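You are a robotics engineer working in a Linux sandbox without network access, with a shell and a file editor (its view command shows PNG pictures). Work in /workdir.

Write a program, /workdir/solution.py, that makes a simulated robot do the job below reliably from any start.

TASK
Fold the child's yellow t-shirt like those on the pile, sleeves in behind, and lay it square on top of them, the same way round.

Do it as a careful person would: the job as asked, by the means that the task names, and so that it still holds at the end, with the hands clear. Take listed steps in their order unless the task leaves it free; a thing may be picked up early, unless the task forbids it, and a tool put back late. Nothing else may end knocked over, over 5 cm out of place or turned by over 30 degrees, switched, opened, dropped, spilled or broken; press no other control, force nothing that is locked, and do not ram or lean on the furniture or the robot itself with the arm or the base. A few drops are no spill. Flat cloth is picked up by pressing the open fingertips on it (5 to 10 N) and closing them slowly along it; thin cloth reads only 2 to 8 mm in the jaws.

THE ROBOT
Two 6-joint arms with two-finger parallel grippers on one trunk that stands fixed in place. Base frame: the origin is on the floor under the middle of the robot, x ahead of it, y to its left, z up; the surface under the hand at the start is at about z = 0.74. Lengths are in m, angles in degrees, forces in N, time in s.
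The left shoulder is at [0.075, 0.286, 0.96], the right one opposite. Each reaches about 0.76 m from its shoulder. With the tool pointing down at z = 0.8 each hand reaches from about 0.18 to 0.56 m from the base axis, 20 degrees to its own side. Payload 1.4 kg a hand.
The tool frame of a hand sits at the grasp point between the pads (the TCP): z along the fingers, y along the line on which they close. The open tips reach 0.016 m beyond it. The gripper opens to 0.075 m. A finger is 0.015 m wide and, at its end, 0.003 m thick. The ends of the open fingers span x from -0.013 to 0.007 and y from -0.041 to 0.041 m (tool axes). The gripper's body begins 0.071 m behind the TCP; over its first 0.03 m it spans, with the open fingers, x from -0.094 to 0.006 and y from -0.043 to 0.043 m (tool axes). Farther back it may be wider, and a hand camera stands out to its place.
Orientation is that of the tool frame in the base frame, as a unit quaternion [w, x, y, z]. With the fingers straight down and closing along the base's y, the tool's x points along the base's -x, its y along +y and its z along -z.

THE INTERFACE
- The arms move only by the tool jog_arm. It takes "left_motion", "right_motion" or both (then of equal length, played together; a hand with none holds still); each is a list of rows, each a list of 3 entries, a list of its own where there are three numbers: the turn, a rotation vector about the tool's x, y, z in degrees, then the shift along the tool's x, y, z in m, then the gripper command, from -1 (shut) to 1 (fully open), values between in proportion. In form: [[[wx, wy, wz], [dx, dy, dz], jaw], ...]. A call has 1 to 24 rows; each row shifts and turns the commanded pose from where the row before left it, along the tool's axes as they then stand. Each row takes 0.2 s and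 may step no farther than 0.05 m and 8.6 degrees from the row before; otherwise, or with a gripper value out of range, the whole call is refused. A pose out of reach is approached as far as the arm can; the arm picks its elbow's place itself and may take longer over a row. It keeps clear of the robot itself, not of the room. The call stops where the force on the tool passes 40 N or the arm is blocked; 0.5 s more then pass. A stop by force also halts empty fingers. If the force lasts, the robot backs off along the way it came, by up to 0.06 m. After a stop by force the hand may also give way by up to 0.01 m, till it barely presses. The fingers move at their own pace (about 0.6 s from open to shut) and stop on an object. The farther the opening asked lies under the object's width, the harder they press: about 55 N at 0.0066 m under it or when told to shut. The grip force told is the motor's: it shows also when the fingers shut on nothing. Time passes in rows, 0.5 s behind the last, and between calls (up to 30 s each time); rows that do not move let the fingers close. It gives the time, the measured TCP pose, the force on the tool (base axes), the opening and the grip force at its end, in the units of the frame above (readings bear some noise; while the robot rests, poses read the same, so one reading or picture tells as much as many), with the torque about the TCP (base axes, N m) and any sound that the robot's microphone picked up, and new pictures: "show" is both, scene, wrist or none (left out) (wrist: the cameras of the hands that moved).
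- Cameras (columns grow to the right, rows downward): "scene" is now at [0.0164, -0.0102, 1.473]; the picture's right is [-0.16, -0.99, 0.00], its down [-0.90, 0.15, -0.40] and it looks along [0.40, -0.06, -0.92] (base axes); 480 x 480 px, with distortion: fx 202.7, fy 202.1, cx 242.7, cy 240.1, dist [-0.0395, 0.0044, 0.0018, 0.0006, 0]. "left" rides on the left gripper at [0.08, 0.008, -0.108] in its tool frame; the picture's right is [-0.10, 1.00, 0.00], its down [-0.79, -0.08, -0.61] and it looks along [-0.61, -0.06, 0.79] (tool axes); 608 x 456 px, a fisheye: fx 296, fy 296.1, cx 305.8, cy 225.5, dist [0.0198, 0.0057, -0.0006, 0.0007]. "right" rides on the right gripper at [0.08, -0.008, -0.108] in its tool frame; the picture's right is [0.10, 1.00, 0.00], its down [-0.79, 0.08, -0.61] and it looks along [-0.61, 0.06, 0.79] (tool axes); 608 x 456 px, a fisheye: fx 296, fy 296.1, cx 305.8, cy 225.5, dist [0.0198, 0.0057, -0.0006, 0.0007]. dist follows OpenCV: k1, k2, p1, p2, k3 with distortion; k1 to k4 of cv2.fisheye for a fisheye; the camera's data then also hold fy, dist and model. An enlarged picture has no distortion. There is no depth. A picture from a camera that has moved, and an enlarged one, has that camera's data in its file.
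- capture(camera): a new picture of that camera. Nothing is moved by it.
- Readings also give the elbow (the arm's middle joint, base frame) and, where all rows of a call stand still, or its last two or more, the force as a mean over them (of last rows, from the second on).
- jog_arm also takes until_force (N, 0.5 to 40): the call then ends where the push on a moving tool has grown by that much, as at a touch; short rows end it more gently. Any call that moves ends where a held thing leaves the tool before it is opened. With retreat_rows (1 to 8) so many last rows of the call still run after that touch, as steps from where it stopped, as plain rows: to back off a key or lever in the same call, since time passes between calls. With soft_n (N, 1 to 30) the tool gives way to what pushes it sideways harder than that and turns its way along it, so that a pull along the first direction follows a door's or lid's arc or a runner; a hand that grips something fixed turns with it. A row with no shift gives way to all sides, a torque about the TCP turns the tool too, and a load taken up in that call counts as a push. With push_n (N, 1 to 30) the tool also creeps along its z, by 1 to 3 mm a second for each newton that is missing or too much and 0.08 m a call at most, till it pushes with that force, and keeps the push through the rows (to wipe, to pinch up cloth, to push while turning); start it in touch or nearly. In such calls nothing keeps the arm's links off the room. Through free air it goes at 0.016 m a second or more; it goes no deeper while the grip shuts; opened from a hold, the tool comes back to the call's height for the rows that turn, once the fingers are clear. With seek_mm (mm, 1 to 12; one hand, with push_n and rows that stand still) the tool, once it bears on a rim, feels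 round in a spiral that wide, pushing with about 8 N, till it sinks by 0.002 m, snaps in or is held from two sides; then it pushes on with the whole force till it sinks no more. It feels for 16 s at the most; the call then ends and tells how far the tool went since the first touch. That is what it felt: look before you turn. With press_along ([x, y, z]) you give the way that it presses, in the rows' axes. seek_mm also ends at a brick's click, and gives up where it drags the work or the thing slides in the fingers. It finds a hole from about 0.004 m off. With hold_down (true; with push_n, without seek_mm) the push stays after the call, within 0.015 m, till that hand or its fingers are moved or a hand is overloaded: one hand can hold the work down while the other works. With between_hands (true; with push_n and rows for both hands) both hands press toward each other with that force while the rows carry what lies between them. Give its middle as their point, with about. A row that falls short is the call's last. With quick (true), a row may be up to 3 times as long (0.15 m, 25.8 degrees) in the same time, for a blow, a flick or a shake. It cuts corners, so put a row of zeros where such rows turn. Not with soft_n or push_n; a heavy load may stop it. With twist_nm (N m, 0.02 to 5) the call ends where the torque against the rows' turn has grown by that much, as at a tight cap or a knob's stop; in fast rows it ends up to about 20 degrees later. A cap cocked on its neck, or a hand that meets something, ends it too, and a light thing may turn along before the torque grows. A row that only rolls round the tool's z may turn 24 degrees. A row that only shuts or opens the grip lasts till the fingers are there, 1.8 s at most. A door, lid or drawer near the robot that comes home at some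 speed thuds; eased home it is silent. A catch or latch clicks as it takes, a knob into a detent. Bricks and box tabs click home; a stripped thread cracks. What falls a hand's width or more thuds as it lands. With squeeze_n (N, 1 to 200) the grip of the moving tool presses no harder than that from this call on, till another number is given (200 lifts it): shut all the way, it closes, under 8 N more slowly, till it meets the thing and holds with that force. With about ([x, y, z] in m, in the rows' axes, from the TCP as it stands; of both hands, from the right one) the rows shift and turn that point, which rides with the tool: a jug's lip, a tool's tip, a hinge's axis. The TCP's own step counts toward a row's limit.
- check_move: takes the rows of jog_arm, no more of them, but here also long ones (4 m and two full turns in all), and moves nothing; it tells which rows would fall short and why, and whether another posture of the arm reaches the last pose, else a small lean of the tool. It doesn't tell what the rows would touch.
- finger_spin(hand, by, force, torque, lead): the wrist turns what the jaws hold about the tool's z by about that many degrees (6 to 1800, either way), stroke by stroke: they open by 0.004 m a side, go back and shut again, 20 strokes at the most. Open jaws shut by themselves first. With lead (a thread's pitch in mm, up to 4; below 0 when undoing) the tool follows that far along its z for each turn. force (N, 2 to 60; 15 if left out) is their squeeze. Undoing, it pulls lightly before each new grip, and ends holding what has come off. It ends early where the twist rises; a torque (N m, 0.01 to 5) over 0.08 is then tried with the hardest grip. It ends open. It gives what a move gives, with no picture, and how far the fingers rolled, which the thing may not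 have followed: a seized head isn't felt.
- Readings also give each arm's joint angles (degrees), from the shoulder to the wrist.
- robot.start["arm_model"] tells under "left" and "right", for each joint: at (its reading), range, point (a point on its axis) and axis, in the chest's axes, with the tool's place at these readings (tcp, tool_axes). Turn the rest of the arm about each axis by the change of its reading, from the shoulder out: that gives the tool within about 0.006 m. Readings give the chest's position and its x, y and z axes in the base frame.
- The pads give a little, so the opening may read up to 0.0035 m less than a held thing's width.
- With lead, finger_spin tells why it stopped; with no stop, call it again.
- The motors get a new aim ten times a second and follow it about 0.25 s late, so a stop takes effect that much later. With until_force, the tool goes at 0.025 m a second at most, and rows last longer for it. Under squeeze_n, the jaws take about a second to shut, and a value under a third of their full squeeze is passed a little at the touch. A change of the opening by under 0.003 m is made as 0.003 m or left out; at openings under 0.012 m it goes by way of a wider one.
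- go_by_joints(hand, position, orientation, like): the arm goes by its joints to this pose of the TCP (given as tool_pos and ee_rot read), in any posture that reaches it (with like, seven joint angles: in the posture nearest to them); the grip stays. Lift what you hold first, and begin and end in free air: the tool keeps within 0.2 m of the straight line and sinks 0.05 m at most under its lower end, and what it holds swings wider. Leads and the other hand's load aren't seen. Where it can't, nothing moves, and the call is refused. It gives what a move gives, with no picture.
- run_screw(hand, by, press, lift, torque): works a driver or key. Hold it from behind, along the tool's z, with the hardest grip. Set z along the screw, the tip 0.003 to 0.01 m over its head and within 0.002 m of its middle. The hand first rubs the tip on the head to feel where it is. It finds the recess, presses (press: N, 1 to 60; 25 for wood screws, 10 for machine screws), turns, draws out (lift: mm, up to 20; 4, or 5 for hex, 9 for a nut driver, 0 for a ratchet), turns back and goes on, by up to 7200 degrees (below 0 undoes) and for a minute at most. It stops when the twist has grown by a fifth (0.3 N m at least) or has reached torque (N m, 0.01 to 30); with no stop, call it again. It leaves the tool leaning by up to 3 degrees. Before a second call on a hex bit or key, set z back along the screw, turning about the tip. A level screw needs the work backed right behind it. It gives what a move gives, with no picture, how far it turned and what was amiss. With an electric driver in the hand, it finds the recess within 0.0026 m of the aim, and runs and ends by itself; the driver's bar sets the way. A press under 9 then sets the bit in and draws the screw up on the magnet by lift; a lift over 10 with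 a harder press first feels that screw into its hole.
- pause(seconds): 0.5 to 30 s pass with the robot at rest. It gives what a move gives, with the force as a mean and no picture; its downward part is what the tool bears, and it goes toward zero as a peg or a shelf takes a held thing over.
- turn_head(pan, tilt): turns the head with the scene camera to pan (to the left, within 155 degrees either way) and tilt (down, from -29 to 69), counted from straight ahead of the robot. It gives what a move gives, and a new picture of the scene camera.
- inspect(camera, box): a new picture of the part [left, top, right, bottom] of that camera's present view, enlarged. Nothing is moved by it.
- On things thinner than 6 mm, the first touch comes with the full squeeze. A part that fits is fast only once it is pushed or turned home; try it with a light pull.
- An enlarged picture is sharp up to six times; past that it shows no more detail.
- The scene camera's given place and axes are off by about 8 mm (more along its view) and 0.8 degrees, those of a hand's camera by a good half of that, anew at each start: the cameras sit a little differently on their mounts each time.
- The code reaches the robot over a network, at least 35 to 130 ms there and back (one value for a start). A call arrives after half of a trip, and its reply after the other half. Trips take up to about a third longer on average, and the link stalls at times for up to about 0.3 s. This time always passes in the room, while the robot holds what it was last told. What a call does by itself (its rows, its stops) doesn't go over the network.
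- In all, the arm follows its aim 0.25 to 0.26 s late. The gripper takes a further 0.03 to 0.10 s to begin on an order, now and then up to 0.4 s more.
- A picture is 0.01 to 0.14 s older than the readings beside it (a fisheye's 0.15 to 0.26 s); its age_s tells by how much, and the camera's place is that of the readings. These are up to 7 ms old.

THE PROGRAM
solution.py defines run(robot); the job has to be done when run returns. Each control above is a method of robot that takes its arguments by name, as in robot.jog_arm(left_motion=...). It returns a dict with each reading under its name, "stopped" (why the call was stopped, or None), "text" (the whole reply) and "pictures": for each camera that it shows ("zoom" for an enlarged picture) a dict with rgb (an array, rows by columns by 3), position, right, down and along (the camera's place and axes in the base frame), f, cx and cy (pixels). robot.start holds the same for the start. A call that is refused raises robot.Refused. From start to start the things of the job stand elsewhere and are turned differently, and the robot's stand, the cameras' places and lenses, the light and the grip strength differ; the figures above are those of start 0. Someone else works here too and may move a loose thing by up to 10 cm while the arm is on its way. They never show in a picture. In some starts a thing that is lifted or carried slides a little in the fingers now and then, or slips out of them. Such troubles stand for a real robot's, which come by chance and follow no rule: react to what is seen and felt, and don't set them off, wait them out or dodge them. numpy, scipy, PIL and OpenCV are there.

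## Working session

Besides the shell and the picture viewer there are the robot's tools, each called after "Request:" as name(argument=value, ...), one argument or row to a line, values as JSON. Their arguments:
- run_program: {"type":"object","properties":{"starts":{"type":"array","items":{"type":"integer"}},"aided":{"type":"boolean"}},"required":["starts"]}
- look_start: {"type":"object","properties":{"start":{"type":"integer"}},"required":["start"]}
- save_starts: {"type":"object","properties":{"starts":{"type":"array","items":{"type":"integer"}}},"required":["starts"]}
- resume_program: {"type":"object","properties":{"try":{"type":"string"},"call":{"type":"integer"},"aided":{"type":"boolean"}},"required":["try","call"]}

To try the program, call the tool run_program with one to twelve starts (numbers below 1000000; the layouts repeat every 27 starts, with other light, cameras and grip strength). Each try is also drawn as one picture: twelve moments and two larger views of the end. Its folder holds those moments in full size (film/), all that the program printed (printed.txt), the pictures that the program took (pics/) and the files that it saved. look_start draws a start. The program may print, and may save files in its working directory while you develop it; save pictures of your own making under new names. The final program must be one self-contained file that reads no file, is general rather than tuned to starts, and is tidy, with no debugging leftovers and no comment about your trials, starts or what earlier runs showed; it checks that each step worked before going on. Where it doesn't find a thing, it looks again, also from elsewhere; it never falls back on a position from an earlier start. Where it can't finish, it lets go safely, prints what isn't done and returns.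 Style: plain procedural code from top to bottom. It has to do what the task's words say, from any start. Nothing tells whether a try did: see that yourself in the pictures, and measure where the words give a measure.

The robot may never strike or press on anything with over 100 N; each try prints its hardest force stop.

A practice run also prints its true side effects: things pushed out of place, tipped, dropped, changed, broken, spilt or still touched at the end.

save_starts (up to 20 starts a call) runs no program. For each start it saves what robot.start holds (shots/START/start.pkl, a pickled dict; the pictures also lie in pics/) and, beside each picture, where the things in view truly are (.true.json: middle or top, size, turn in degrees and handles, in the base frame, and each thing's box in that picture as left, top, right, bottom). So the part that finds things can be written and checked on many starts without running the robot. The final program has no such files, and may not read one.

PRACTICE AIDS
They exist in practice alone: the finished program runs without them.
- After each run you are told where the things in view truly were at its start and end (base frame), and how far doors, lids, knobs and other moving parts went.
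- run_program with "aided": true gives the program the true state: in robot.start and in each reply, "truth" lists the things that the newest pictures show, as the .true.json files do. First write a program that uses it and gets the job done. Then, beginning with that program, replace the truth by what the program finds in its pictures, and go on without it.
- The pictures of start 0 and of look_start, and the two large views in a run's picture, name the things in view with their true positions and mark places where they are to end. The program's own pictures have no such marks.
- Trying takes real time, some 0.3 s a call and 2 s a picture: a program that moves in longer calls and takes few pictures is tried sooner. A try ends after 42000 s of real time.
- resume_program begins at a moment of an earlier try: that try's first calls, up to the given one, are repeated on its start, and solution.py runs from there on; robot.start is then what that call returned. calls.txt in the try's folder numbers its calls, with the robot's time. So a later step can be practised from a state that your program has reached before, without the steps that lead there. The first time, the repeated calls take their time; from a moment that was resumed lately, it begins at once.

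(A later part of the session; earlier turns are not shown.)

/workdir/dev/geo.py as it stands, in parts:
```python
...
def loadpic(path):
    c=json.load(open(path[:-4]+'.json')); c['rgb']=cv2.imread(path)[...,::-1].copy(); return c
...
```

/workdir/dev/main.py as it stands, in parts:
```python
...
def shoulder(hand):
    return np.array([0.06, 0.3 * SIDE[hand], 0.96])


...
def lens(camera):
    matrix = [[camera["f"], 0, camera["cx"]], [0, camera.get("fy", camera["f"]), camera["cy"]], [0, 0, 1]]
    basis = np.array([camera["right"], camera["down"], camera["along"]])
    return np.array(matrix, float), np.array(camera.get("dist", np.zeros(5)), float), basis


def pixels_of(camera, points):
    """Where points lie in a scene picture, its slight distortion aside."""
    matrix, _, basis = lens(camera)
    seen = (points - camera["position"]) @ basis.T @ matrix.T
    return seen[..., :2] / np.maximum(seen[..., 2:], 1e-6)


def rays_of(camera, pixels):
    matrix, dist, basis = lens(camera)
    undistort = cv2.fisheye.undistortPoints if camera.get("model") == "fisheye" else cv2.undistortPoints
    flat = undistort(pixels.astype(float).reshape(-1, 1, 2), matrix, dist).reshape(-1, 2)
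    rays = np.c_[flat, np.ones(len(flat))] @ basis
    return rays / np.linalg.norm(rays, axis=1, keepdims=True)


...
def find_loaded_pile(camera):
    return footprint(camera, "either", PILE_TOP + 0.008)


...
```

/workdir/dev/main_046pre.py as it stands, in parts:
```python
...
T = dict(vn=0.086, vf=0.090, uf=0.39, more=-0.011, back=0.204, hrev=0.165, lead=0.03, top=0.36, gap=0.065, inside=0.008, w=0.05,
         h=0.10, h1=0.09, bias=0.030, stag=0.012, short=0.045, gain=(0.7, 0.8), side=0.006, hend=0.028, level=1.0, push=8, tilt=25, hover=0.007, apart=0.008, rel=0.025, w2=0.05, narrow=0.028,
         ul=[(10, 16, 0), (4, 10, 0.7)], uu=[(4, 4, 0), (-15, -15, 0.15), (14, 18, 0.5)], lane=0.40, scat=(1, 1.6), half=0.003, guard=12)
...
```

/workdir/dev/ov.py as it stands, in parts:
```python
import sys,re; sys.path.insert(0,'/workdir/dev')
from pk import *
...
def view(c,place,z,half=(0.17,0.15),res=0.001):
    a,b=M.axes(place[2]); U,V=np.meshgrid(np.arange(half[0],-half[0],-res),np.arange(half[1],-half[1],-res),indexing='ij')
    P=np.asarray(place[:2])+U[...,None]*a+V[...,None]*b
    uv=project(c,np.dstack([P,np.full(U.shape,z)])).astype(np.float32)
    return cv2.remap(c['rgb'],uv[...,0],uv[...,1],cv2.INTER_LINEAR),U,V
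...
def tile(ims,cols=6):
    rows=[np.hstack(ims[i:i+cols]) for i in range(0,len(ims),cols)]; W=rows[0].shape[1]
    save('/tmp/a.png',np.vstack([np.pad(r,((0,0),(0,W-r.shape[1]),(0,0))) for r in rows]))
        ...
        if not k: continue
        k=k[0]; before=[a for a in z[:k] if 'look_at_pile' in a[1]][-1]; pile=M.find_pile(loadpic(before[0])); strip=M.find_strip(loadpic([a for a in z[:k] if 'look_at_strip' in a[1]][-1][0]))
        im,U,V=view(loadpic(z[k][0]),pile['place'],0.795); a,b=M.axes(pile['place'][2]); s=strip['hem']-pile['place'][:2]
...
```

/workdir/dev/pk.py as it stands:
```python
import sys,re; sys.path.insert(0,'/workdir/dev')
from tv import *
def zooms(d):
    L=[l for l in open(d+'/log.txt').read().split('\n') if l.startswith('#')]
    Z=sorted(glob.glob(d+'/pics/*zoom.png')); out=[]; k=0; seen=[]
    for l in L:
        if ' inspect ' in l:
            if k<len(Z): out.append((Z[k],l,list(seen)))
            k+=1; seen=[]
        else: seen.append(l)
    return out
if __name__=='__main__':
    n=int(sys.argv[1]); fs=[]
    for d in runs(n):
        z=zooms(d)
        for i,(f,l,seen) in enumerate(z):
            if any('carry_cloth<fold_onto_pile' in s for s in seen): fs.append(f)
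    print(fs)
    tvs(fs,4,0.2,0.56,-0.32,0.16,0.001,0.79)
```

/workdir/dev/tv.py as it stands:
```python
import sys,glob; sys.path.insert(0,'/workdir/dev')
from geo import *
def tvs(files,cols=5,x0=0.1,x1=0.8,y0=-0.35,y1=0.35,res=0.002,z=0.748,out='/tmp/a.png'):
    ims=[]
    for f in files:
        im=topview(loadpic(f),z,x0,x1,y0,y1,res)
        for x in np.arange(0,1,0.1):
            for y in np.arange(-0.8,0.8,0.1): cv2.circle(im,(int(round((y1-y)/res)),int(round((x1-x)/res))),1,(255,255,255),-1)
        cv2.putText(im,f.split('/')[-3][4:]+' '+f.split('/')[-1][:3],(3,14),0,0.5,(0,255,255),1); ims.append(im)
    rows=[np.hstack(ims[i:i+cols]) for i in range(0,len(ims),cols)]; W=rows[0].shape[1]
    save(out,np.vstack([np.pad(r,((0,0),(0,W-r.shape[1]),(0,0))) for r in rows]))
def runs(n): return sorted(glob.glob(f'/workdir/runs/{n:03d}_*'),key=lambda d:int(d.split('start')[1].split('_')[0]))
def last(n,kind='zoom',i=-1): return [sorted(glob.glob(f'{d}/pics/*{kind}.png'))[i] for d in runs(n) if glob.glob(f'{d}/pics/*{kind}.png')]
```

View /tmp/end.png

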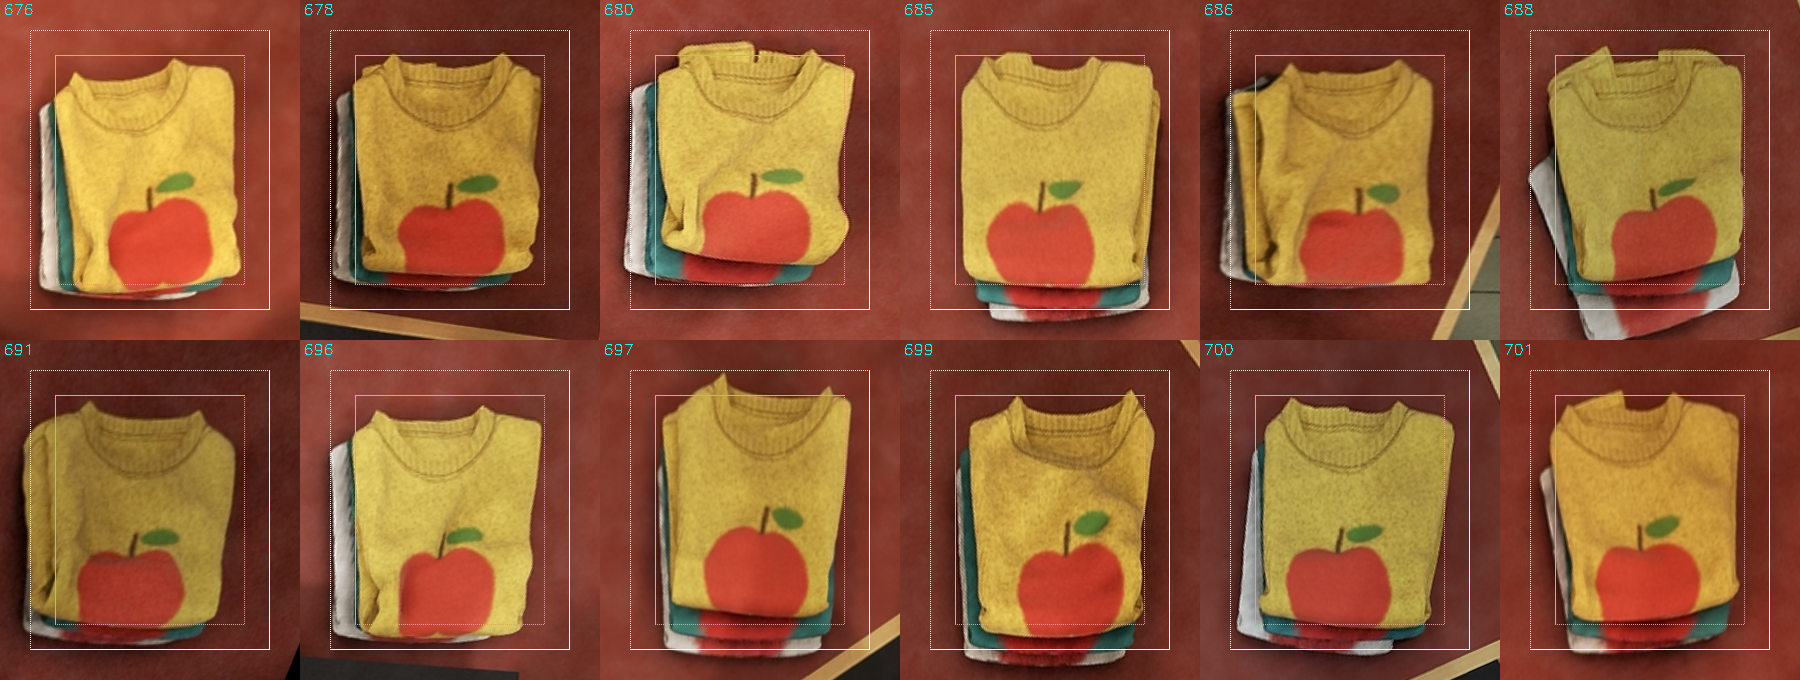

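View /tmp/a.png

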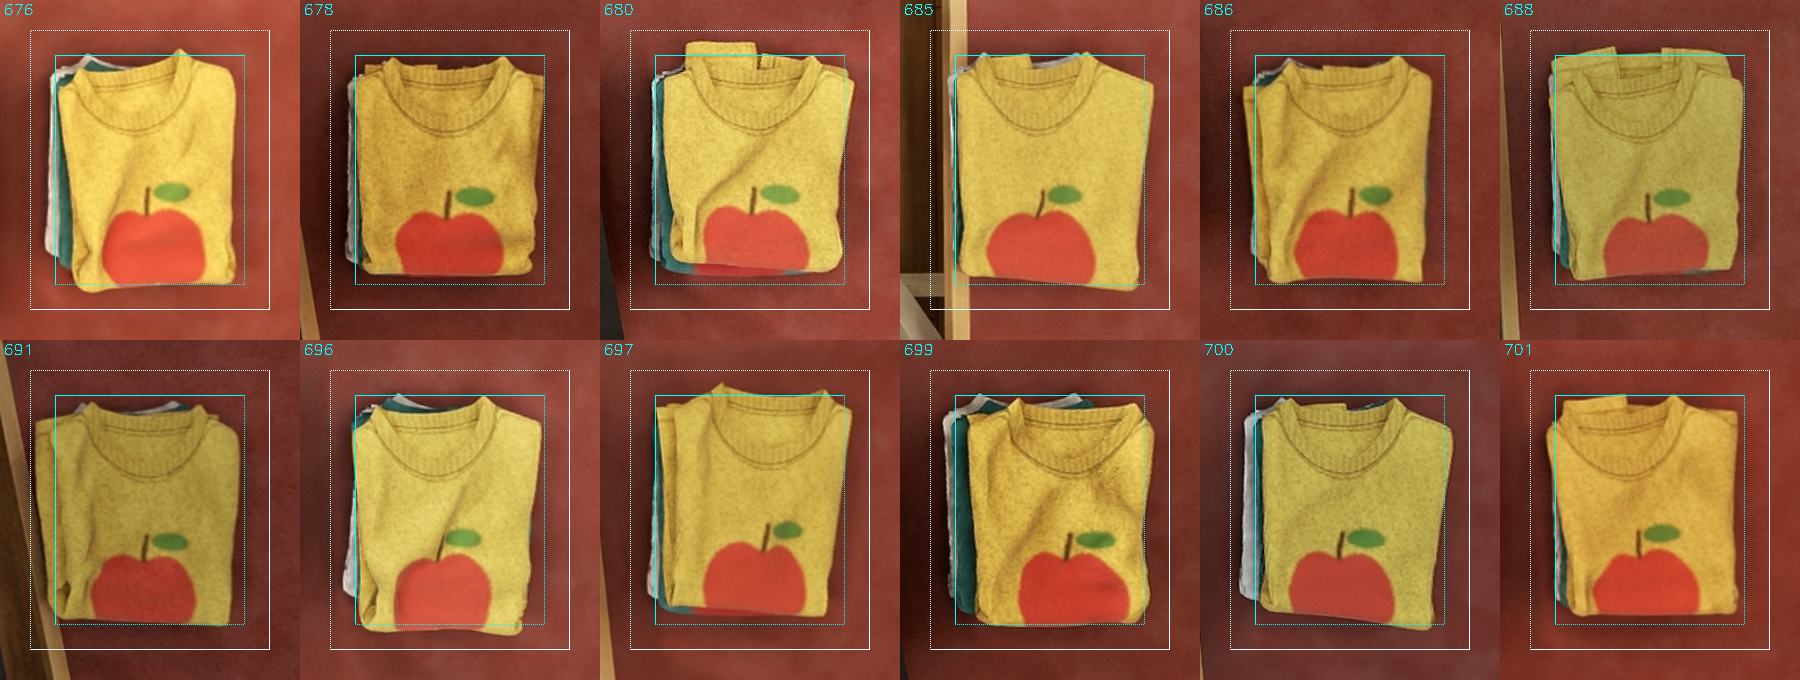

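```bash
cd /workdir; cat > /tmp/s.py <<'EOF'
import sys; sys.path.insert(0,'/workdir/dev')
from ov import *
d=sys.argv[1]
z=zooms(d); ims=[]
for f,l,seen in z:
    if 'look_at_pile' in l:
        c=loadpic(f); p=M.find_loaded_pile(c)
        im,U,V=view(c,p['place'],0.78,half=(0.19,0.17)); cv2.putText(im,l.split()[0],(3,14),0,0.5,(0,255,255),1); ims.append(im)
tile(ims,5)
EOF
python3 /tmp/s.py runs/049_start688; awk '/packet_offset 0/{f=1} f' runs/049_start688/log.txt | grep -v "stand_aside" | cut -c1-150 | sed -n 1,110p
```

```text
   > packet_offset 0.009
#89 inspect look<search<look_at_pile t=None real=2276
   > find_loaded_pile {'place': [0.334, -0.174, 88.893], 'length': 0.248, 'width': 0.207}
   > look_at_pile [ 0.334 -0.174 88.893]
#90 inspect look<search<look_at_pile t=None real=2278
   > find_loaded_pile {'place': [0.334, -0.174, 89.098], 'length': 0.247, 'width': 0.207}
   > look_at_pile [ 0.332 -0.181 87.055]
#91 inspect look<slide_pile<return_pile t=None real=2280
#92 jog_arm reach_over<push_pile<slide_pile t=193.3 real=2307
     r p=[ 0.31  -0.017  0.877] e=[1. 2. 9.] rot=[ 1.  1. -2.] F=[-1.4, -2.4, -0.4] w=75.0
#93 pause reach_over<push_pile<slide_pile t=194.4 real=2310
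     l p=[0.148 0.6   1.002] F=[-0.5, 0.3, 0.0] q=[-73.7, 18.5, 0.0, 77.9, 82.9, 88.7, -4.0] rot=[0.011, -0.571, 0.821, -0.005]
     r p=[ 0.312 -0.017  0.877] F=[-1.7, -2.8, -0.5] q=[55.6, 39.4, 0.0, 77.1, 70.1, 95.7, -45.5] rot=[0.053, 0.771, -0.632, 0.055]
#94 jog_arm push_pile<slide_pile<return_pile t=195.9 real=2313
     r p=[ 0.308 -0.02   0.782] e=[-1. -1.  4.] rot=[-0.  0.  0.] F=[0.1, 0.4, -0.1] w=75.0
#95 jog_arm push_pile<slide_pile<return_pile t=198.0 real=2318 STOP=stopped in row 7 (right hand): the force on the tool changed by as much as was ask
     r p=[ 0.309 -0.018  0.762] e=[ 0.  0. 24.] rot=[-0.  0. -0.] F=[1.1, 3.5, 4.0] w=75.0
#96 jog_arm push_pile<slide_pile<return_pile t=199.2 real=2321 STOP=stopped in row 3 (right hand): the force on the tool changed by as much as was ask
     r p=[ 0.309 -0.019  0.763] e=[ 0.  0. 24.] rot=[-0.  0. -0.] F=[-0.2, 0.7, 2.9] w=75.0
#97 jog_arm push_pile<slide_pile<return_pile t=200.9 real=2325
     r p=[ 0.306 -0.045  0.768] e=[-2. -1. -2.] rot=[-1.  1. -1.] F=[0.9, 2.3, -0.9] w=75.0
#98 jog_arm push_pile<slide_pile<return_pile t=203.8 real=2391
     r p=[ 0.292 -0.092  0.767] e=[ 1.  2. -3.] rot=[ 1. -0.  0.] F=[0.0, 2.3, -0.9] w=75.0
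#99 jog_arm push_pile<slide_pile<return_pile t=207.0 real=2515
     r p=[ 0.285 -0.151  0.771] e=[-1. -1.  1.] rot=[-0.  1. -0.] F=[0.6, 1.1, -1.0] w=75.0
#100 jog_arm push_pile<slide_pile<return_pile t=208.0 real=2571
     r p=[ 0.287 -0.161  0.77 ] e=[-1. -0.  1.] rot=[ 0.  0. -0.] F=[-0.2, 1.8, -0.9] w=75.0
#101 jog_arm push_pile<slide_pile<return_pile t=209.4 real=2639
     r p=[ 0.294 -0.131  0.878] e=[ 4.  6. -2.] rot=[ 1. -2.  2.] F=[-0.6, 0.0, -1.5] w=75.0
   > push_pile ('made', 'rw(10,-0)@180/-4/8.5')
     l p=[0.151 0.602 1.001] e=[1. 2. 1.] rot=[ 0. -0. -1.] F=[0.9, -0.7, 0.7] w=24.6
     r p=[ 0.157 -0.571  1.013] e=[-7. -4. 18.] rot=[-3.  1.  0.] F=[-0.8, 2.2, -0.9] w=75.0
     l p=[0.151 0.602 1.001] e=[ 0.  0. -0.] rot=[-0.  0.  0.] F=[-0.1, -0.7, 0.6] w=24.6
     r p=[ 0.143 -0.603  1.018] e=[-0.  1. -1.] rot=[ 0. -0.  0.] F=[-0.1, 0.6, -1.0] w=75.0
#104 inspect look<search<look_at_pile t=None real=2654
   > find_loaded_pile {'place': [0.354, -0.246, 106.67], 'length': 0.25, 'width': 0.209}
   > look_at_pile (array([  0.353,  -0.254, 104.626]), 'err n,t,deg', array([-8., -5.]), np.float64(-5.6))
#105 jog_arm reach_over<push_pile<slide_pile t=221.2 real=2666
     r p=[ 0.327 -0.093  0.88 ] e=[10.  1. 12.] rot=[ 1.  0. -3.] F=[-1.1, 0.5, 0.7] w=75.0
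#106 pause reach_over<push_pile<slide_pile t=222.3 real=2669
     l p=[0.15  0.602 1.001] F=[-0.1, -0.6, 0.7] q=[-73.0, 19.2, 0.0, 77.3, 83.1, 89.7, -3.5] rot=[0.004, -0.57, 0.822, 0.0]
     r p=[ 0.329 -0.093  0.88 ] F=[-0.3, 0.0, 1.4] q=[47.4, 26.8, 0.0, 96.5, 61.3, 97.3, -57.0] rot=[0.044, 0.79, -0.609, 0.06]
#107 jog_arm push_pile<slide_pile<return_pile t=223.9 real=2674
     r p=[ 0.317 -0.096  0.778] e=[-1. -2.  0.] rot=[-1.  1.  0.] F=[-0.9, -0.1, 1.2] w=75.0
#108 jog_arm push_pile<slide_pile<return_pile t=225.9 real=2680 STOP=stopped in row 7 (right hand): the force on the tool changed by as much as was as
     r p=[ 0.32  -0.095  0.762] e=[ 2. -0. 24.] rot=[-0. -0.  0.] F=[-0.4, 0.9, 4.3] w=75.0
#109 jog_arm push_pile<slide_pile<return_pile t=227.0 real=2683 STOP=stopped in row 2 (right hand): the force on the tool changed by as much as was as
     r p=[ 0.32  -0.095  0.762] e=[ 2. -0. 24.] rot=[-0. -0.  0.] F=[-0.7, -0.6, 1.2] w=75.0
#110 jog_arm push_pile<slide_pile<return_pile t=228.7 real=2687
     r p=[ 0.324 -0.12   0.768] e=[-0. -1. -1.] rot=[-0. -0. -0.] F=[0.7, 1.4, -0.6] w=75.0
#111 jog_arm push_pile<slide_pile<return_pile t=231.7 real=2764
     r p=[ 0.343 -0.17   0.769] e=[ 1.  5. -0.] rot=[ 1. -0.  0.] F=[-0.1, 1.8, -0.2] w=75.0
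#112 jog_arm push_pile<slide_pile<return_pile t=234.8 real=2861
     r p=[ 0.361 -0.23   0.769] e=[ 1.  1. -0.] rot=[ 1.  0. -0.] F=[1.3, 1.6, 0.5] w=75.0
#113 jog_arm push_pile<slide_pile<return_pile t=235.9 real=2896
     r p=[ 0.362 -0.238  0.769] e=[-0.  1. -0.] rot=[-0.  0.  0.] F=[1.4, 2.6, -0.7] w=75.0
#114 jog_arm push_pile<slide_pile<return_pile t=237.2 real=2923
     r p=[ 0.364 -0.212  0.877] e=[ 6.  2. -2.] rot=[-0. -1.  1.] F=[-0.7, 0.0, 0.3] w=75.0
   > push_pile ('made', 'rw(10,-0)@180/1/11.0')
     l p=[0.151 0.601 1.   ] e=[1. 1. 0.] rot=[ 0. -0. -0.] F=[-0.2, -1.3, -0.3] w=24.6
     r p=[ 0.142 -0.606  1.014] e=[-8. -6. 14.] rot=[-2.  1. -0.] F=[-0.4, 0.8, -1.0] w=75.0
#116 inspect look<search<look_at_pile t=None real=2940
   > find_loaded_pile {'place': [0.37, -0.357, 100.479], 'length': 0.253, 'width': 0.208}
   > look_at_pile (array([ 0.369, -0.365, 98.435]), 'err n,t,deg', array([ 1., -3.]), np.float64(-0.1))
#117 jog_arm reach_over<push_pile<slide_pile t=246.0 real=2948
     r p=[ 0.345 -0.511  0.871] e=[-5.  6.  3.] rot=[1. 0. 1.] F=[-2.3, 1.5, -0.6] w=75.0
#118 pause reach_over<push_pile<slide_pile t=247.1 real=2950
     l p=[0.151 0.601 1.   ] F=[0.2, 0.0, -1.1] q=[-72.8, 19.2, 0.0, 77.3, 83.2, 89.7, -3.2] rot=[0.004, -0.571, 0.821, -0.001]
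     r p=[ 0.347 -0.511  0.871] F=[-1.2, 1.6, -0.8] q=[-44.5, 37.0, 0.0, 83.5, 68.2, 82.6, 41.5] rot=[-0.073, 0.682, 0.724, 0.066]
#119 jog_arm push_pile<slide_pile<return_pile t=248.5 real=2953
     r p=[ 0.351 -0.514  0.783] e=[1. 4. 5.] rot=[ 1.  0. -0.] F=[-0.8, 0.5, -1.1] w=75.0
#120 jog_arm push_pile<slide_pile<return_pile t=250.8 real=2958 STOP=stopped in row 8 (right hand): the force on the tool changed by as much as was as
     r p=[ 0.353 -0.518  0.761] e=[ 3. -0. 22.] rot=[ 0. -0. -0.] F=[2.2, -2.2, 3.5] w=74.9
#121 jog_arm push_pile<slide_pile<return_pile t=252.1 real=2961 STOP=stopped in row 4 (right hand): the force on the tool changed by as much as was as
     r p=[ 0.353 -0.518  0.761] e=[ 3. -0. 22.] rot=[ 0. -0. -0.] F=[1.3, -2.6, 2.6] w=74.9
#122 jog_arm push_pile<slide_pile<return_pile t=253.8 real=2966
     r p=[ 0.346 -0.492  0.766] e=[-1.  1. -2.] rot=[-0.  0.  0.] F=[1.5, -1.7, -2.0] w=75.0
#123 jog_arm push_pile<slide_pile<return_pile t=257.6 real=3028
     r p=[ 0.313 -0.429  0.766] e=[ 2. -5. -1.] rot=[-2. -0. -0.] F=[1.1, -2.1, -0.1] w=75.0
#124 jog_arm push_pile<slide_pile<return_pile t=261.9 real=3162
     r p=[ 0.294 -0.34   0.769] e=[3. 1. 2.] rot=[ 0. -0. -0.] F=[-0.6, -3.1, 2.3] w=75.0
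#125 jog_arm push_pile<slide_pile<return_pile t=263.0 real=3195
     r p=[ 0.293 -0.329  0.769] e=[ 1. -0.  1.] rot=[ 0. -1.  0.] F=[-0.5, -2.7, 2.7] w=75.0
#126 jog_arm push_pile<slide_pile<return_pile t=264.4 real=3228
     r p=[ 0.294 -0.353  0.877] e=[ 4. -3. -2.] rot=[-1. -1. -1.] F=[0.5, 0.7, -0.7] w=75.0
   > push_pile ('made', 'rw(10,-0)@0/5/10.9')
     l p=[0.151 0.601 1.   ] e=[1. 1. 0.] rot=[ 0. -0. -0.] F=[0.1, 1.6, 1.4] w=24.6
     r p=[ 0.152 -0.6    0.999] e=[ 2. -0. -1.] rot=[0. 1. 0.] F=[-1.0, 1.6, -0.8] w=75.0
#128 inspect look<search<look_at_pile t=None real=3242
   > find_loaded_pile {'place': [0.386, -0.254, 77.119], 'length': 0.249, 'width': 0.21}
   > look_at_pile (array([ 0.382, -0.261, 75.076]), 'err n,t,deg', array([-10.,  24.]), np.float64(18.3))
#129 jog_arm reach_over<push_pile<slide_pile t=273.6 real=3255
     r p=[ 0.292 -0.388  0.873] e=[-8.  6.  4.] rot=[1. 1. 2.] F=[1.9, -1.3, 0.3] w=75.0
#130 pause reach_over<push_pile<slide_pile t=274.7 real=3259
     l p=[0.151 0.601 1.   ] F=[0.3, 0.9, 1.0] q=[-72.8, 19.2, 0.0, 77.5, 83.2, 89.8, -3.2] rot=[0.003, -0.571, 0.821, -0.001]
     r p=[ 0.295 -0.389  0.872] F=[1.3, -1.3, 0.8] q=[-37.4, 3.6, 0.0, 128.9, 50.2, 80.0, 82.0] rot=[-0.055, 0.861, 0.5, 0.072]
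#131 jog_arm push_pile<slide_pile<return_pile t=276.1 real=3262
     r p=[ 0.296 -0.391  0.78 ] e=[-5.  3.  2.] rot=[1. 1. 0.] F=[-0.1, -0.3, 1.0] w=75.0
#132 jog_arm push_pile<slide_pile<return_pile t=278.5 real=3267 STOP=stopped in row 9 (right hand): the force on the tool changed by as much as was as
     r p=[ 0.303 -0.395  0.755] e=[ 2. -1. 17.] rot=[ 1. -0. -0.] F=[0.1, -1.7, 0.9] w=75.0
#133 jog_arm push_pile<slide_pile<return_pile t=279.7 real=3269 STOP=stopped in row 3 (right hand): the force on the tool changed by as much as was as
     r p=[ 0.303 -0.395  0.755] e=[ 2. -1. 17.] rot=[ 0. -0. -0.] F=[-0.2, -1.4, 1.8] w=75.0
#134 jog_arm push_pile<slide_pile<return_pile t=281.5 real=3273
     r p=[ 0.305 -0.368  0.762] e=[-2.  2. -1.] rot=[-0.  0.  1.] F=[0.7, -0.3, -1.9] w=75.0
#135 jog_arm push_pile<slide_pile<return_pile t=284.8 real=3357
     r p=[ 0.313 -0.314  0.763] e=[ 11. -24.   1.] rot=[-2. -2.  3.] F=[-3.9, -4.1, 7.6] w=75.0
     TEXT right hand out of reach, approached as far as the arm can: row 5 (row 5: joint 6 at its end (1 is at the shoulder); short by 0.016 m and 4.0
#136 jog_arm push_pile<slide_pile<return_pile t=286.3 real=3375
     r p=[ 0.299 -0.337  0.87 ] e=[ 1. -3. -3.] rot=[ 0.  0. -1.] F=[-0.2, 0.4, 0.2] w=75.0
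   > push_pile ('hindered', 'rw(10,-2)@0/5/5.3')
```

View /tmp/a.png

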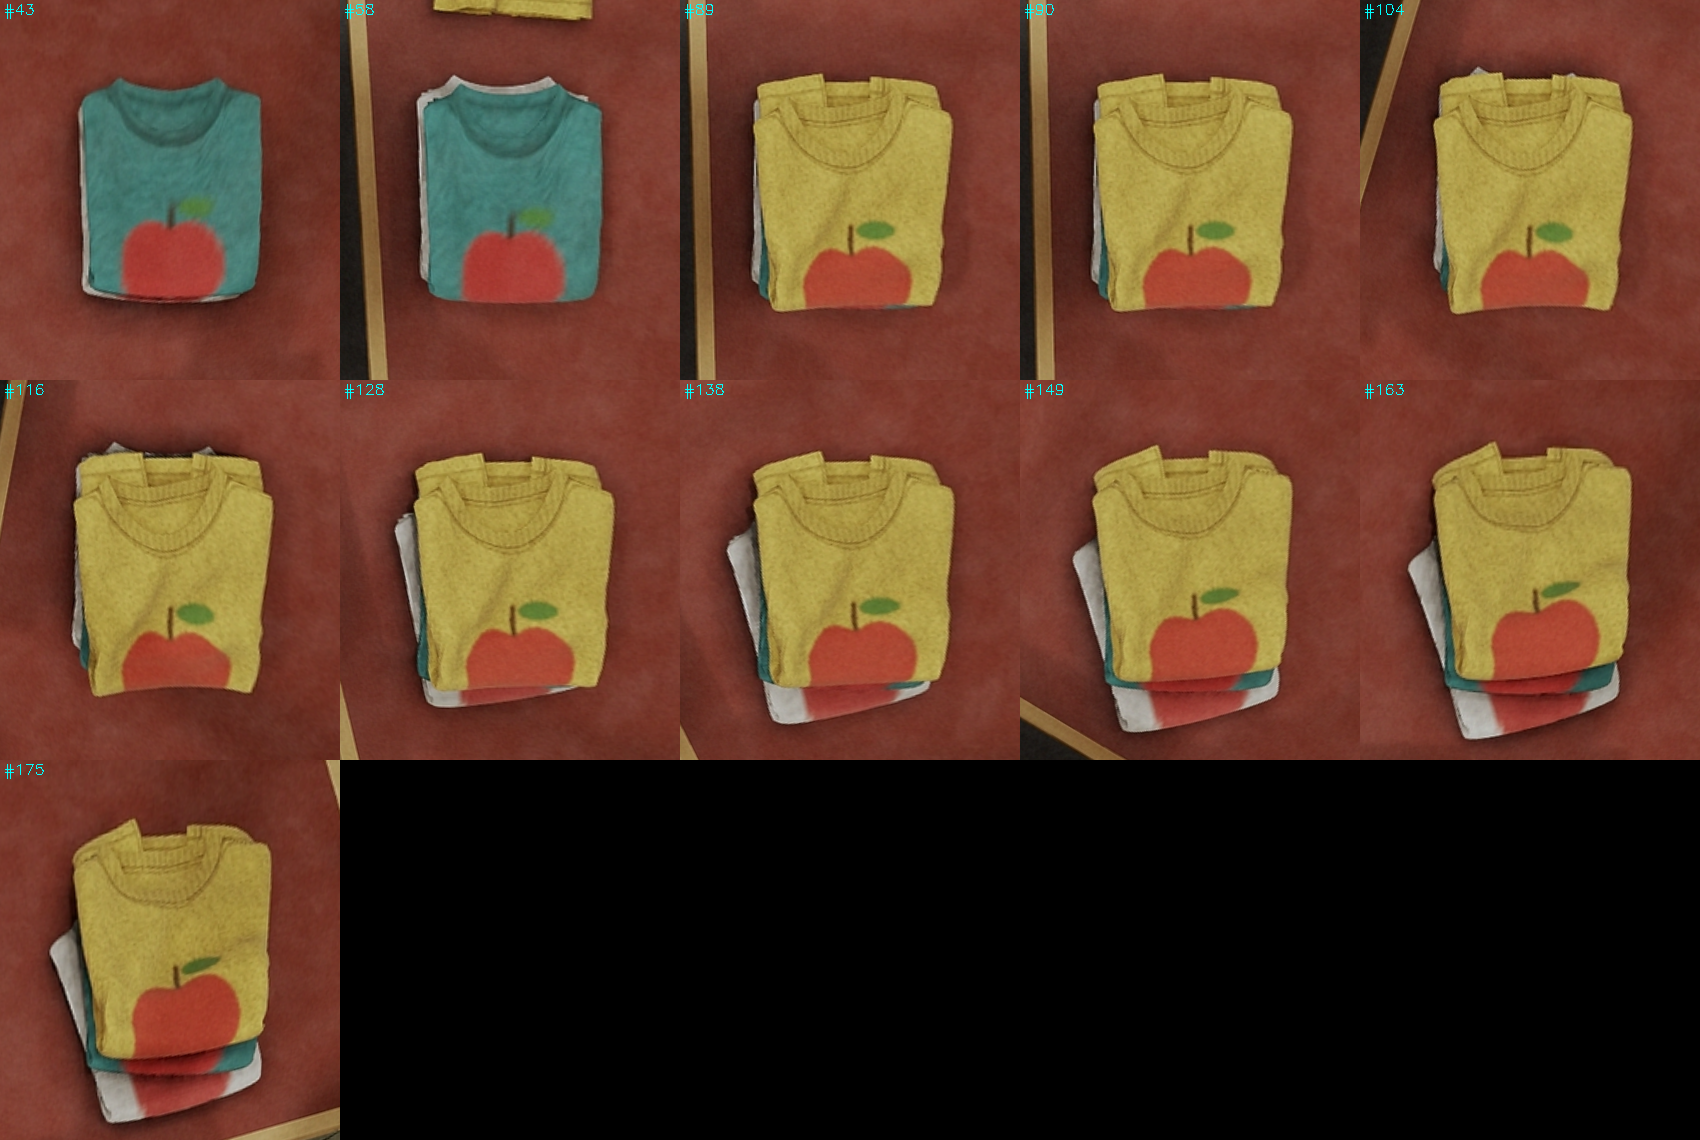

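```bash
cd /workdir; cat > dev/tz.py <<'EOF'
import sys,re,glob; sys.path.insert(0,'/workdir/dev')
import numpy as np, main as M
from scipy.spatial.transform import Rotation
num=lambda l:[float(x) for x in re.findall(r'-?\d+\.?\d*',l)]
rows=[]
for d in sorted(sum([glob.glob(f'/workdir/runs/{n:03d}_*') for n in map(int,sys.argv[1:])],[])):
    L=open(d+'/log.txt').read().split('\n'); cur=None; loaded=0
    for i,l in enumerate(L):
        if 'packet_offset 0' in l: loaded=1
        if 'pause reach_over<push_pile' in l: cur={'pose':{L[i+1].split()[0]:L[i+1],L[i+2].split()[0]:L[i+2]},'j':[]}
        elif cur and ' jog_arm push_pile' in l: cur['j'].append(('STOP' in l,L[i+1]))
        elif cur and '> push_pile' in l:
            j=cur['j']
            if len(j)>=5:
                h=j[0][1].split()[0]; q=num(cur['pose'][h].split('rot=')[1]); R=Rotation.from_quat(q[1:]+q[:1]).as_matrix()
                t=num(j[2][1]); p=np.array(t[:3])+R@M.TIP; sh=M.shoulder({'l':'left','r':'right'}[h])
                ride=[np.array(num(a[1])[:3])+R@M.TIP for a in j[3:-1]]; fz=[num(a[1].split('F=')[1])[2] for a in j[3:-1]]
                out=(p-sh)[:2]; r=np.linalg.norm(out); out/=r
                rows.append(dict(d=d[-12:],h=h,r=r,z=p[2],z1=num(j[1][1])[2]-t[2],stop=j[2][0],lean=R[:2,2]@out,cam=R[:2,0]@out,wide=t[-1]>40,loaded=loaded,ride=ride,fz=fz,sh=sh,tag=l.split("'")[3],err=[x for x in L[i:i+14] if 'err n' in x][:1],p=p))
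            cur=None
import pickle; pickle.dump(rows,open('/tmp/tz.pkl','wb'))
R=[a for a in rows if a['stop'] and a['z']<0.76]
keys=sorted({(a['d'],a['h']) for a in R})
for feats in (['r'],['r','lean'],['r','lean','cam'],['r','lean','cam','wide']):
    A=np.array([[float(a[f]) for f in feats]+[float((a['d'],a['h'])==k) for k in keys] for a in R]); z=np.array([a['z'] for a in R])
    c=np.linalg.lstsq(A,z,rcond=None)[0]; res=z-A@c
    print(feats,c[:len(feats)].round(4),'res sd mm',(res.std()*1000*np.sqrt(len(z)/(len(z)-A.shape[1]))).round(2),'n',len(z))
print('z pct',np.percentile([a['z'] for a in R],[1,10,50,90,99]).round(4),'nostop',sum(not a['stop'] for a in rows),len(rows))
for lo in np.arange(0.2,0.55,0.04):
    z=[a['z'] for a in R if lo<=a['r']<lo+0.04]
    if z: print(round(lo,2),len(z),np.mean(z).round(4),np.std(z).round(4))
EOF
python3 dev/tz.py 46 48 49
```

```text
['r'] [0.0108] res sd mm 2.68 n 327
['r', 'lean'] [0.0086 0.0037] res sd mm 2.66 n 327
['r', 'lean', 'cam'] [0.0087 0.0037 0.    ] res sd mm 2.66 n 327
['r', 'lean', 'cam', 'wide'] [ 0.0083  0.0039 -0.0001 -0.0002] res sd mm 2.67 n 327
z pct [0.7358 0.7397 0.7427 0.7458 0.7506] nostop 3 332
0.2 11 0.7406 0.0034
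0.24 42 0.7413 0.0034
0.28 40 0.7421 0.0019
0.32 37 0.7426 0.002
0.36 59 0.7432 0.0023
0.4 68 0.7431 0.0025
0.44 41 0.7422 0.0015
0.48 11 0.7452 0.003
0.52 8 0.7447 0.002
```

```bash
cd /workdir; cat dev/pk.py; ls runs/049_start691/pics | head -50 | tr '\n' ' '; grep -n "capture" runs/049_start691/log.txt | cut -c1-90
```

```text
import sys,re; sys.path.insert(0,'/workdir/dev')
from tv import *
def zooms(d):
    L=[l for l in open(d+'/log.txt').read().split('\n') if l.startswith('#')]
    Z=sorted(glob.glob(d+'/pics/*zoom.png')); out=[]; k=0; seen=[]
    for l in L:
        if ' inspect ' in l:
            if k<len(Z): out.append((Z[k],l,list(seen)))
            k+=1; seen=[]
        else: seen.append(l)
    return out
if __name__=='__main__':
    n=int(sys.argv[1]); fs=[]
    for d in runs(n):
        z=zooms(d)
        for i,(f,l,seen) in enumerate(z):
            if any('carry_cloth<fold_onto_pile' in s for s in seen): fs.append(f)
    print(fs)
    tvs(fs,4,0.2,0.56,-0.32,0.16,0.001,0.79)
000_left.json 000_left.png 000_right.json 000_right.png 000_scene.json 000_scene.png 001_scene.json 001_scene.png 003_zoom.json 003_zoom.png 007_right.json 007_right.png 022_left.json 022_left.png 040_zoom.json 040_zoom.png 041_zoom.json 041_zoom.png 042_zoom.json 042_zoom.png 046_right.json 046_right.png 062_zoom.json 062_zoom.png 066_right.json 066_right.png 080_zoom.json 080_zoom.png 084_right.json 084_right.png 094_zoom.json 094_zoom.png 098_right.json 098_right.png 108_zoom.json 108_zoom.png 112_right.json 112_right.png 118_left.json 118_left.png 121_zoom.json 121_zoom.png 126_left.json 126_left.png 127_right.json 127_right.png 134_zoom.json 134_zoom.png 136_zoom.json 136_zoom.png 12:#6 capture hand_error<take<take_hem t=None real=36
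35:#17 capture hand_error<take<take_fold_line t=None real=909
90:#36 capture hand_error<error_over_pile<push_pile t=None real=1559
124:#51 capture hand_error<error_over_pile<push_pile t=None real=1677
156:#65 capture hand_error<error_over_pile<push_pile t=None real=1804
184:#77 capture hand_error<error_over_pile<push_pile t=None real=1875
212:#89 capture hand_error<error_over_pile<shifts_over_pile t=None real=1923
224:#94 capture hand_error<error_over_pile<shifts_over_pile t=None real=1948
243:#101 capture hand_error<take<take_middle t=None real=1994
245:#102 capture hand_error<take<take_middle t=None real=1998
```

```bash
cd /workdir; python3 - <<'EOF'
import cv2,numpy as np,glob
def last(d,h): return sorted(glob.glob(d+f'/pics/*_{h}.png'))[-1]
ims=[np.hstack([cv2.imread(last(d,h)) for h in('left','right')]) for d in('runs/049_start691','runs/048_start671')]
cv2.imwrite('/tmp/a.png',np.vstack(ims))
EOF
cat runs/049_start691/pics/126_left.json | head -c 900
```

```text
{"position": [0.5031, 0.3807, 0.9015], "right": [0.9892, -0.1416, 0.0368], "down": [-0.096, -0.438, 0.8938], "along": [-0.1105, -0.8877, -0.4469], "f": 296.0, "cx": 305.8, "cy": 225.5, "fy": 296.1, "dist": [0.0198, 0.0057, -0.0006, 0.0007], "model": "fisheye", "age_s": 0.24}
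```

View /tmp/a.png

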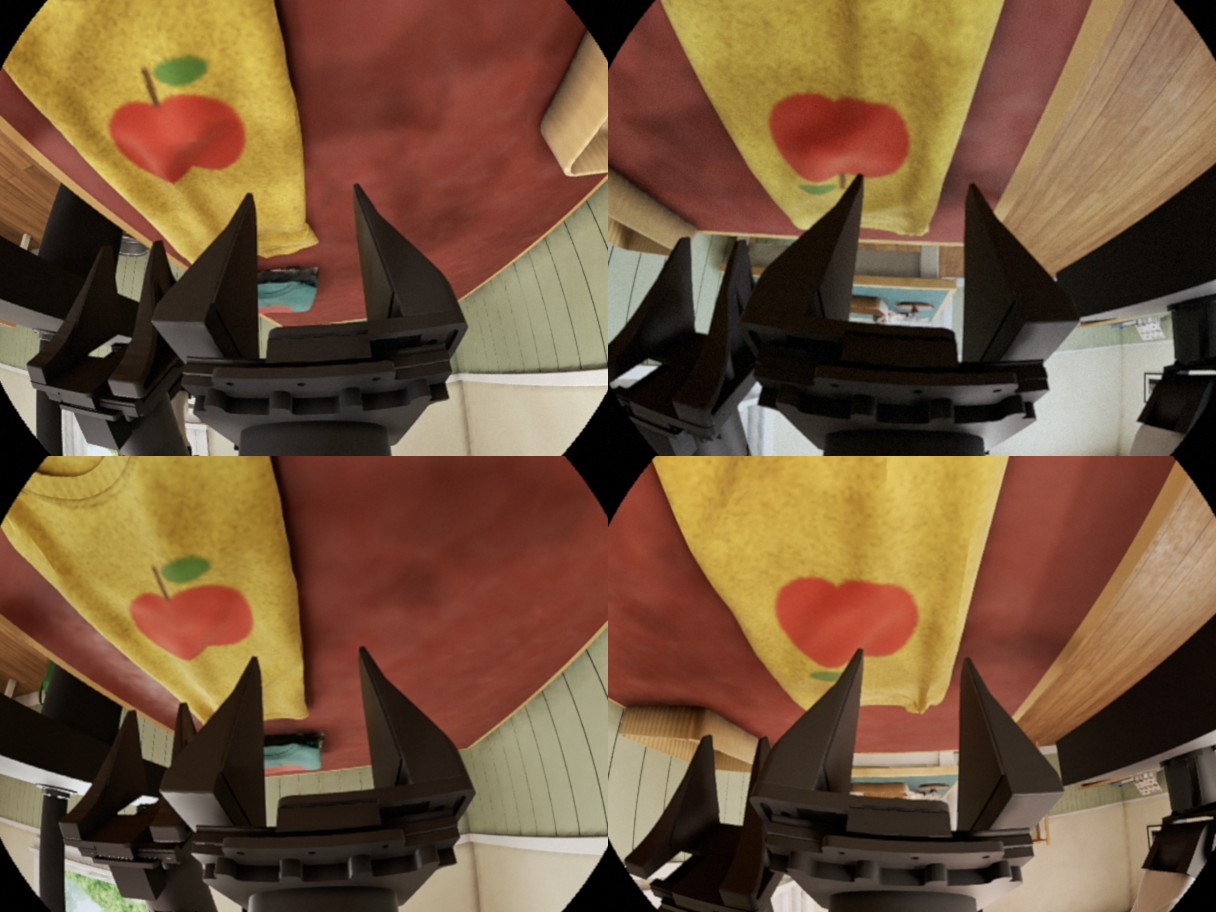

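```bash
cd /workdir; cat > dev/tipcal.py <<'EOF'
import sys,re,glob; sys.path.insert(0,'/workdir/dev')
from ov import *
from scipy.spatial.transform import Rotation
num=lambda l:[float(x) for x in re.findall(r'-?\d+\.?\d*',l)]
def caps(d):
    L=open(d+'/log.txt').read().split('\n'); P={h:sorted(glob.glob(d+f'/pics/*_{h}.png'))[1:] for h in M.HANDS}; k={h:0 for h in M.HANDS}; out=[]; W={}
    for i,l in enumerate(L):
        if l.startswith('     l p=') or l.startswith('     r p='):
            if 'w=' in l: W[l[5]]=num(l.split('w=')[1])[0]/1000
        if ' pause ' in l: poses={a.split()[0]:(np.array(num(a)[:3]),Rotation.from_quat(np.roll(num(a.split('rot=')[1]),-1)).as_matrix()) for a in L[i+1:i+3]}
        if ' capture ' in l:
            h=L[i+1].split("'")[1]; out.append((h,P[h][k[h]],poses[h[0]],W[h[0]],l)); k[h]+=1
    return out
def proj(c,P):
    K,D,B=M.lens(c); q=(P-c['position'])@B.T
    return cv2.fisheye.distortPoints((q[:,:2]/q[:,2:]).reshape(-1,1,2),K,D).reshape(-1,2)
def tips(c,p,R,w):
    P=np.array([p+R@[-0.003,s*(w/2+0.0015),0.016] for s in(-1,1)]); uv=proj(c,P); out=[]
    g=cv2.GaussianBlur(c['rgb'].astype(np.float32),(0,0),0.7)[...,0]
    for u,v in uv:
        x0,y0=int(u)-25,int(v)-30; win=g[y0:y0+70,x0:x0+50]
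        dark=win<0.5*(np.percentile(win,5)+np.percentile(win[:10],20))
        n,lab=cv2.connectedComponents(dark.astype(np.uint8)); b=np.bincount(lab[-1]); b[0]=0; m=lab==b.argmax()
        ys,xs=np.nonzero(m); t=ys.min(); out.append((x0+xs[ys<t+3].mean(),y0+t))
    return uv,np.array(out)
if __name__=='__main__':
  res={}
  for n in map(int,sys.argv[1:]):
    for d in runs(n):
        s=''
        for hand in M.HANDS:
            E=[]
            for h,f,(p,R),w,l in caps(d):
                if h!=hand or w<0.04: continue
                c=loadpic(f); uv,seen=tips(c,p,R,w); E.append(np.r_[(seen-uv).mean(0),np.linalg.norm(seen[1]-seen[0])/np.linalg.norm(uv[1]-uv[0])])
            E=np.array(E); res[n,d.split('start')[1],hand]=np.median(E,0)
            s+=f" {hand[0]} du {np.median(E[:,0]):+5.1f} dv {np.median(E[:,1]):+5.1f} (sd {E[:,1].std():.1f}, n {len(E)}) scale {np.median(E[:,2]):.3f}"
        print(n,d.split('start')[1],s)
  import pickle; pickle.dump(res,open('/tmp/tipcal.pkl','wb'))
EOF
python3 dev/tipcal.py 48 49
```

```text
48 648  l du  -2.7 dv  -8.9 (sd 0.2, n 3) scale 1.097 r du  -8.6 dv  -5.2 (sd 1.7, n 6) scale 1.073
48 650  l du  +5.9 dv -16.1 (sd 11.4, n 3) scale 1.022 r du  +2.5 dv  -9.1 (sd 7.0, n 6) scale 1.114
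48 652  l du  +0.0 dv -13.4 (sd 0.2, n 3) scale 1.141 r du  -5.8 dv -16.8 (sd 0.8, n 6) scale 1.076
48 654  l du  -8.5 dv -12.7 (sd 0.4, n 3) scale 1.063 r du  +4.7 dv -11.8 (sd 1.1, n 9) scale 1.092
48 655  l du  +1.2 dv -18.4 (sd 12.8, n 3) scale 1.107 r du  +3.1 dv -10.2 (sd 8.6, n 6) scale 1.060
48 656  l du -10.2 dv  -7.3 (sd 0.7, n 3) scale 1.095 r du  -0.6 dv -16.1 (sd 0.4, n 6) scale 0.989
48 657  l du  +7.0 dv  -3.7 (sd 0.5, n 3) scale 1.019 r du  -4.9 dv -22.9 (sd 1.0, n 6) scale 1.073
48 660  l du  -4.8 dv  -2.5 (sd 0.8, n 3) scale 1.049 r du  -2.7 dv  -8.8 (sd 6.0, n 7) scale 1.042
48 663  l du  +3.1 dv  -9.0 (sd 0.4, n 3) scale 1.069 r du +13.3 dv  -8.3 (sd 1.0, n 6) scale 1.058
48 665  l du  +4.7 dv -15.1 (sd 0.7, n 3) scale 1.101 r du  -2.9 dv  -9.4 (sd 2.3, n 5) scale 0.982
48 666  l du  -2.3 dv  -6.0 (sd 0.5, n 3) scale 1.014 r du  +9.8 dv  -7.0 (sd 0.7, n 6) scale 1.018
48 671  l du  +1.6 dv  -8.2 (sd 0.8, n 3) scale 1.037 r du  +0.9 dv -10.0 (sd 5.2, n 9) scale 1.046
49 676  l du  +0.4 dv  -4.0 (sd 0.2, n 3) scale 1.026 r du  -2.2 dv -14.3 (sd 1.4, n 5) scale 1.099
49 678  l du -10.7 dv  -6.2 (sd 0.4, n 3) scale 1.123 r du  +7.7 dv -13.6 (sd 4.3, n 8) scale 1.026
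49 680  l du  +3.5 dv -10.0 (sd 1.2, n 3) scale 1.048 r du  -1.6 dv -10.6 (sd 0.5, n 7) scale 0.933
49 685  l du  +5.3 dv -10.3 (sd 0.4, n 3) scale 0.974 r du  -3.4 dv  -2.9 (sd 0.8, n 7) scale 1.056
49 686  l du -12.6 dv  -6.8 (sd 0.7, n 3) scale 1.046 r du  +7.5 dv -17.9 (sd 0.9, n 6) scale 1.119
49 688  l du  -6.0 dv  -7.3 (sd 0.6, n 3) scale 1.079 r du  +4.8 dv  -6.5 (sd 0.6, n 5) scale 1.011
49 691  l du  -3.6 dv -14.8 (sd 0.7, n 3) scale 1.035 r du  +3.4 dv -26.1 (sd 0.5, n 7) scale 1.084
49 696  l du  +3.7 dv  -6.2 (sd 0.3, n 3) scale 1.063 r du  -8.6 dv -14.8 (sd 0.9, n 6) scale 1.093
49 697  l du  +0.5 dv -18.9 (sd 0.2, n 3) scale 1.051 r du +12.9 dv -24.1 (sd 1.1, n 6) scale 1.074
49 699  l du +14.5 dv  -8.9 (sd 1.2, n 3) scale 1.128 r du  +7.9 dv -11.9 (sd 0.3, n 5) scale 1.077
49 700  l du  -1.5 dv -22.5 (sd 0.5, n 3) scale 1.034 r du  +7.4 dv -10.2 (sd 0.9, n 8) scale 1.020
49 701  l du -12.1 dv -12.0 (sd 1.1, n 3) scale 1.078 r du  +1.0 dv -20.6 (sd 2.3, n 6) scale 1.014
```

```bash
cd /workdir; cat > dev/tipcal2.py <<'EOF'
import sys; sys.path.insert(0,'/workdir/dev')
from tipcal import *
def seen_tips(camera,ends):
    bright=cv2.GaussianBlur(camera["rgb"].max(-1).astype(np.float32),(0,0),0.7); pixels=[]
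    for u,v in M.pixels_of(camera,ends).astype(int)-26:
        window=bright[v:v+70,u:u+52]
        finger,behind=np.percentile(window[45:],10),np.percentile(window[:8],10)
        labels=cv2.connectedComponents((window<0.6*finger+0.4*behind).astype(np.uint8))[1]
        rows,columns=np.nonzero(labels==1+np.bincount(labels[-1],minlength=2)[1:].argmax())
        if behind<2*finger or len(rows)<200 or rows.min()<2: return None
        pixels.append([u+columns[rows<rows.min()+4].mean(),v+rows.min()])
    return np.array(pixels)
def mount(camera,position,turn,w,END,px=None):
    ends=position+(END+[0,w/2,0])*[[1,-1,1],[1,1,1]]@turn.T
    px=seen_tips(camera,ends) if px is None else px
    if px is None: return None,None
    rays=M.rays_of(camera,px); across=np.eye(3)-rays[:,:,None]*rays[:,None]
    eye=np.linalg.solve(across.sum(0),np.einsum("nij,nj->i",across,ends))
    return turn.T@(eye-camera["position"]),px
if __name__=='__main__':
  data=[]; END=np.array([0.003,0.002,0.016])
  for n in map(int,sys.argv[1:]):
    for d in runs(n):
        for h,f,(p,R),w,l in caps(d):
            if w<0.04: continue
            c=loadpic(f); e,px=mount(c,p,R,w,END); c.pop('rgb')
            data.append((d.split('start')[1],h,w,c,p,R,px,f))
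  import pickle; pickle.dump(data,open('/tmp/tips.pkl','wb'))
  print(len(data),'missing',sum(a[6] is None for a in data))
  D=[a for a in data if a[6] is not None]
  for END in ([0.003,0.002,0.016],[0.003,0.001,0.016],[0.003,0.003,0.016]):
    E=np.array([mount(a[3],a[4],a[5],a[2],np.array(END),a[6])[0] for a in D])*1000
    key=[(a[0],a[1]) for a in D]; med={k:np.median(E[[i for i,q in enumerate(key) if q==k]],0) for k in set(key)}
    r=E-np.array([med[k] for k in key]); big=np.array([a[2]>0.06 for a in D])
    print(END,'mean',np.mean(list(med.values()),0).round(1),'sd',np.std(list(med.values()),0).round(1),'within',np.percentile(np.linalg.norm(r,axis=1),[50,90,97,100]).round(1),'75 vs 50',(np.median(r[big],0)-np.median(r[~big],0)).round(1),len(med))
EOF
python3 dev/tipcal2.py 42 43 44 45 46 48 49 2>&1 | tail -8; ls shots | wc -l
```

```text
Traceback (most recent call last):
  File "/workdir/dev/tipcal2.py", line 24, in <module>
    for h,f,(p,R),w,l in caps(d):
                         ~~~~^^^
  File "/workdir/dev/tipcal.py", line 12, in caps
    h=L[i+1].split("'")[1]; out.append((h,P[h][k[h]],poses[h[0]],W[h[0]],l)); k[h]+=1
      ~~~~~~~~~~~~~~~~~^^^
IndexError: list index out of range
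83
```

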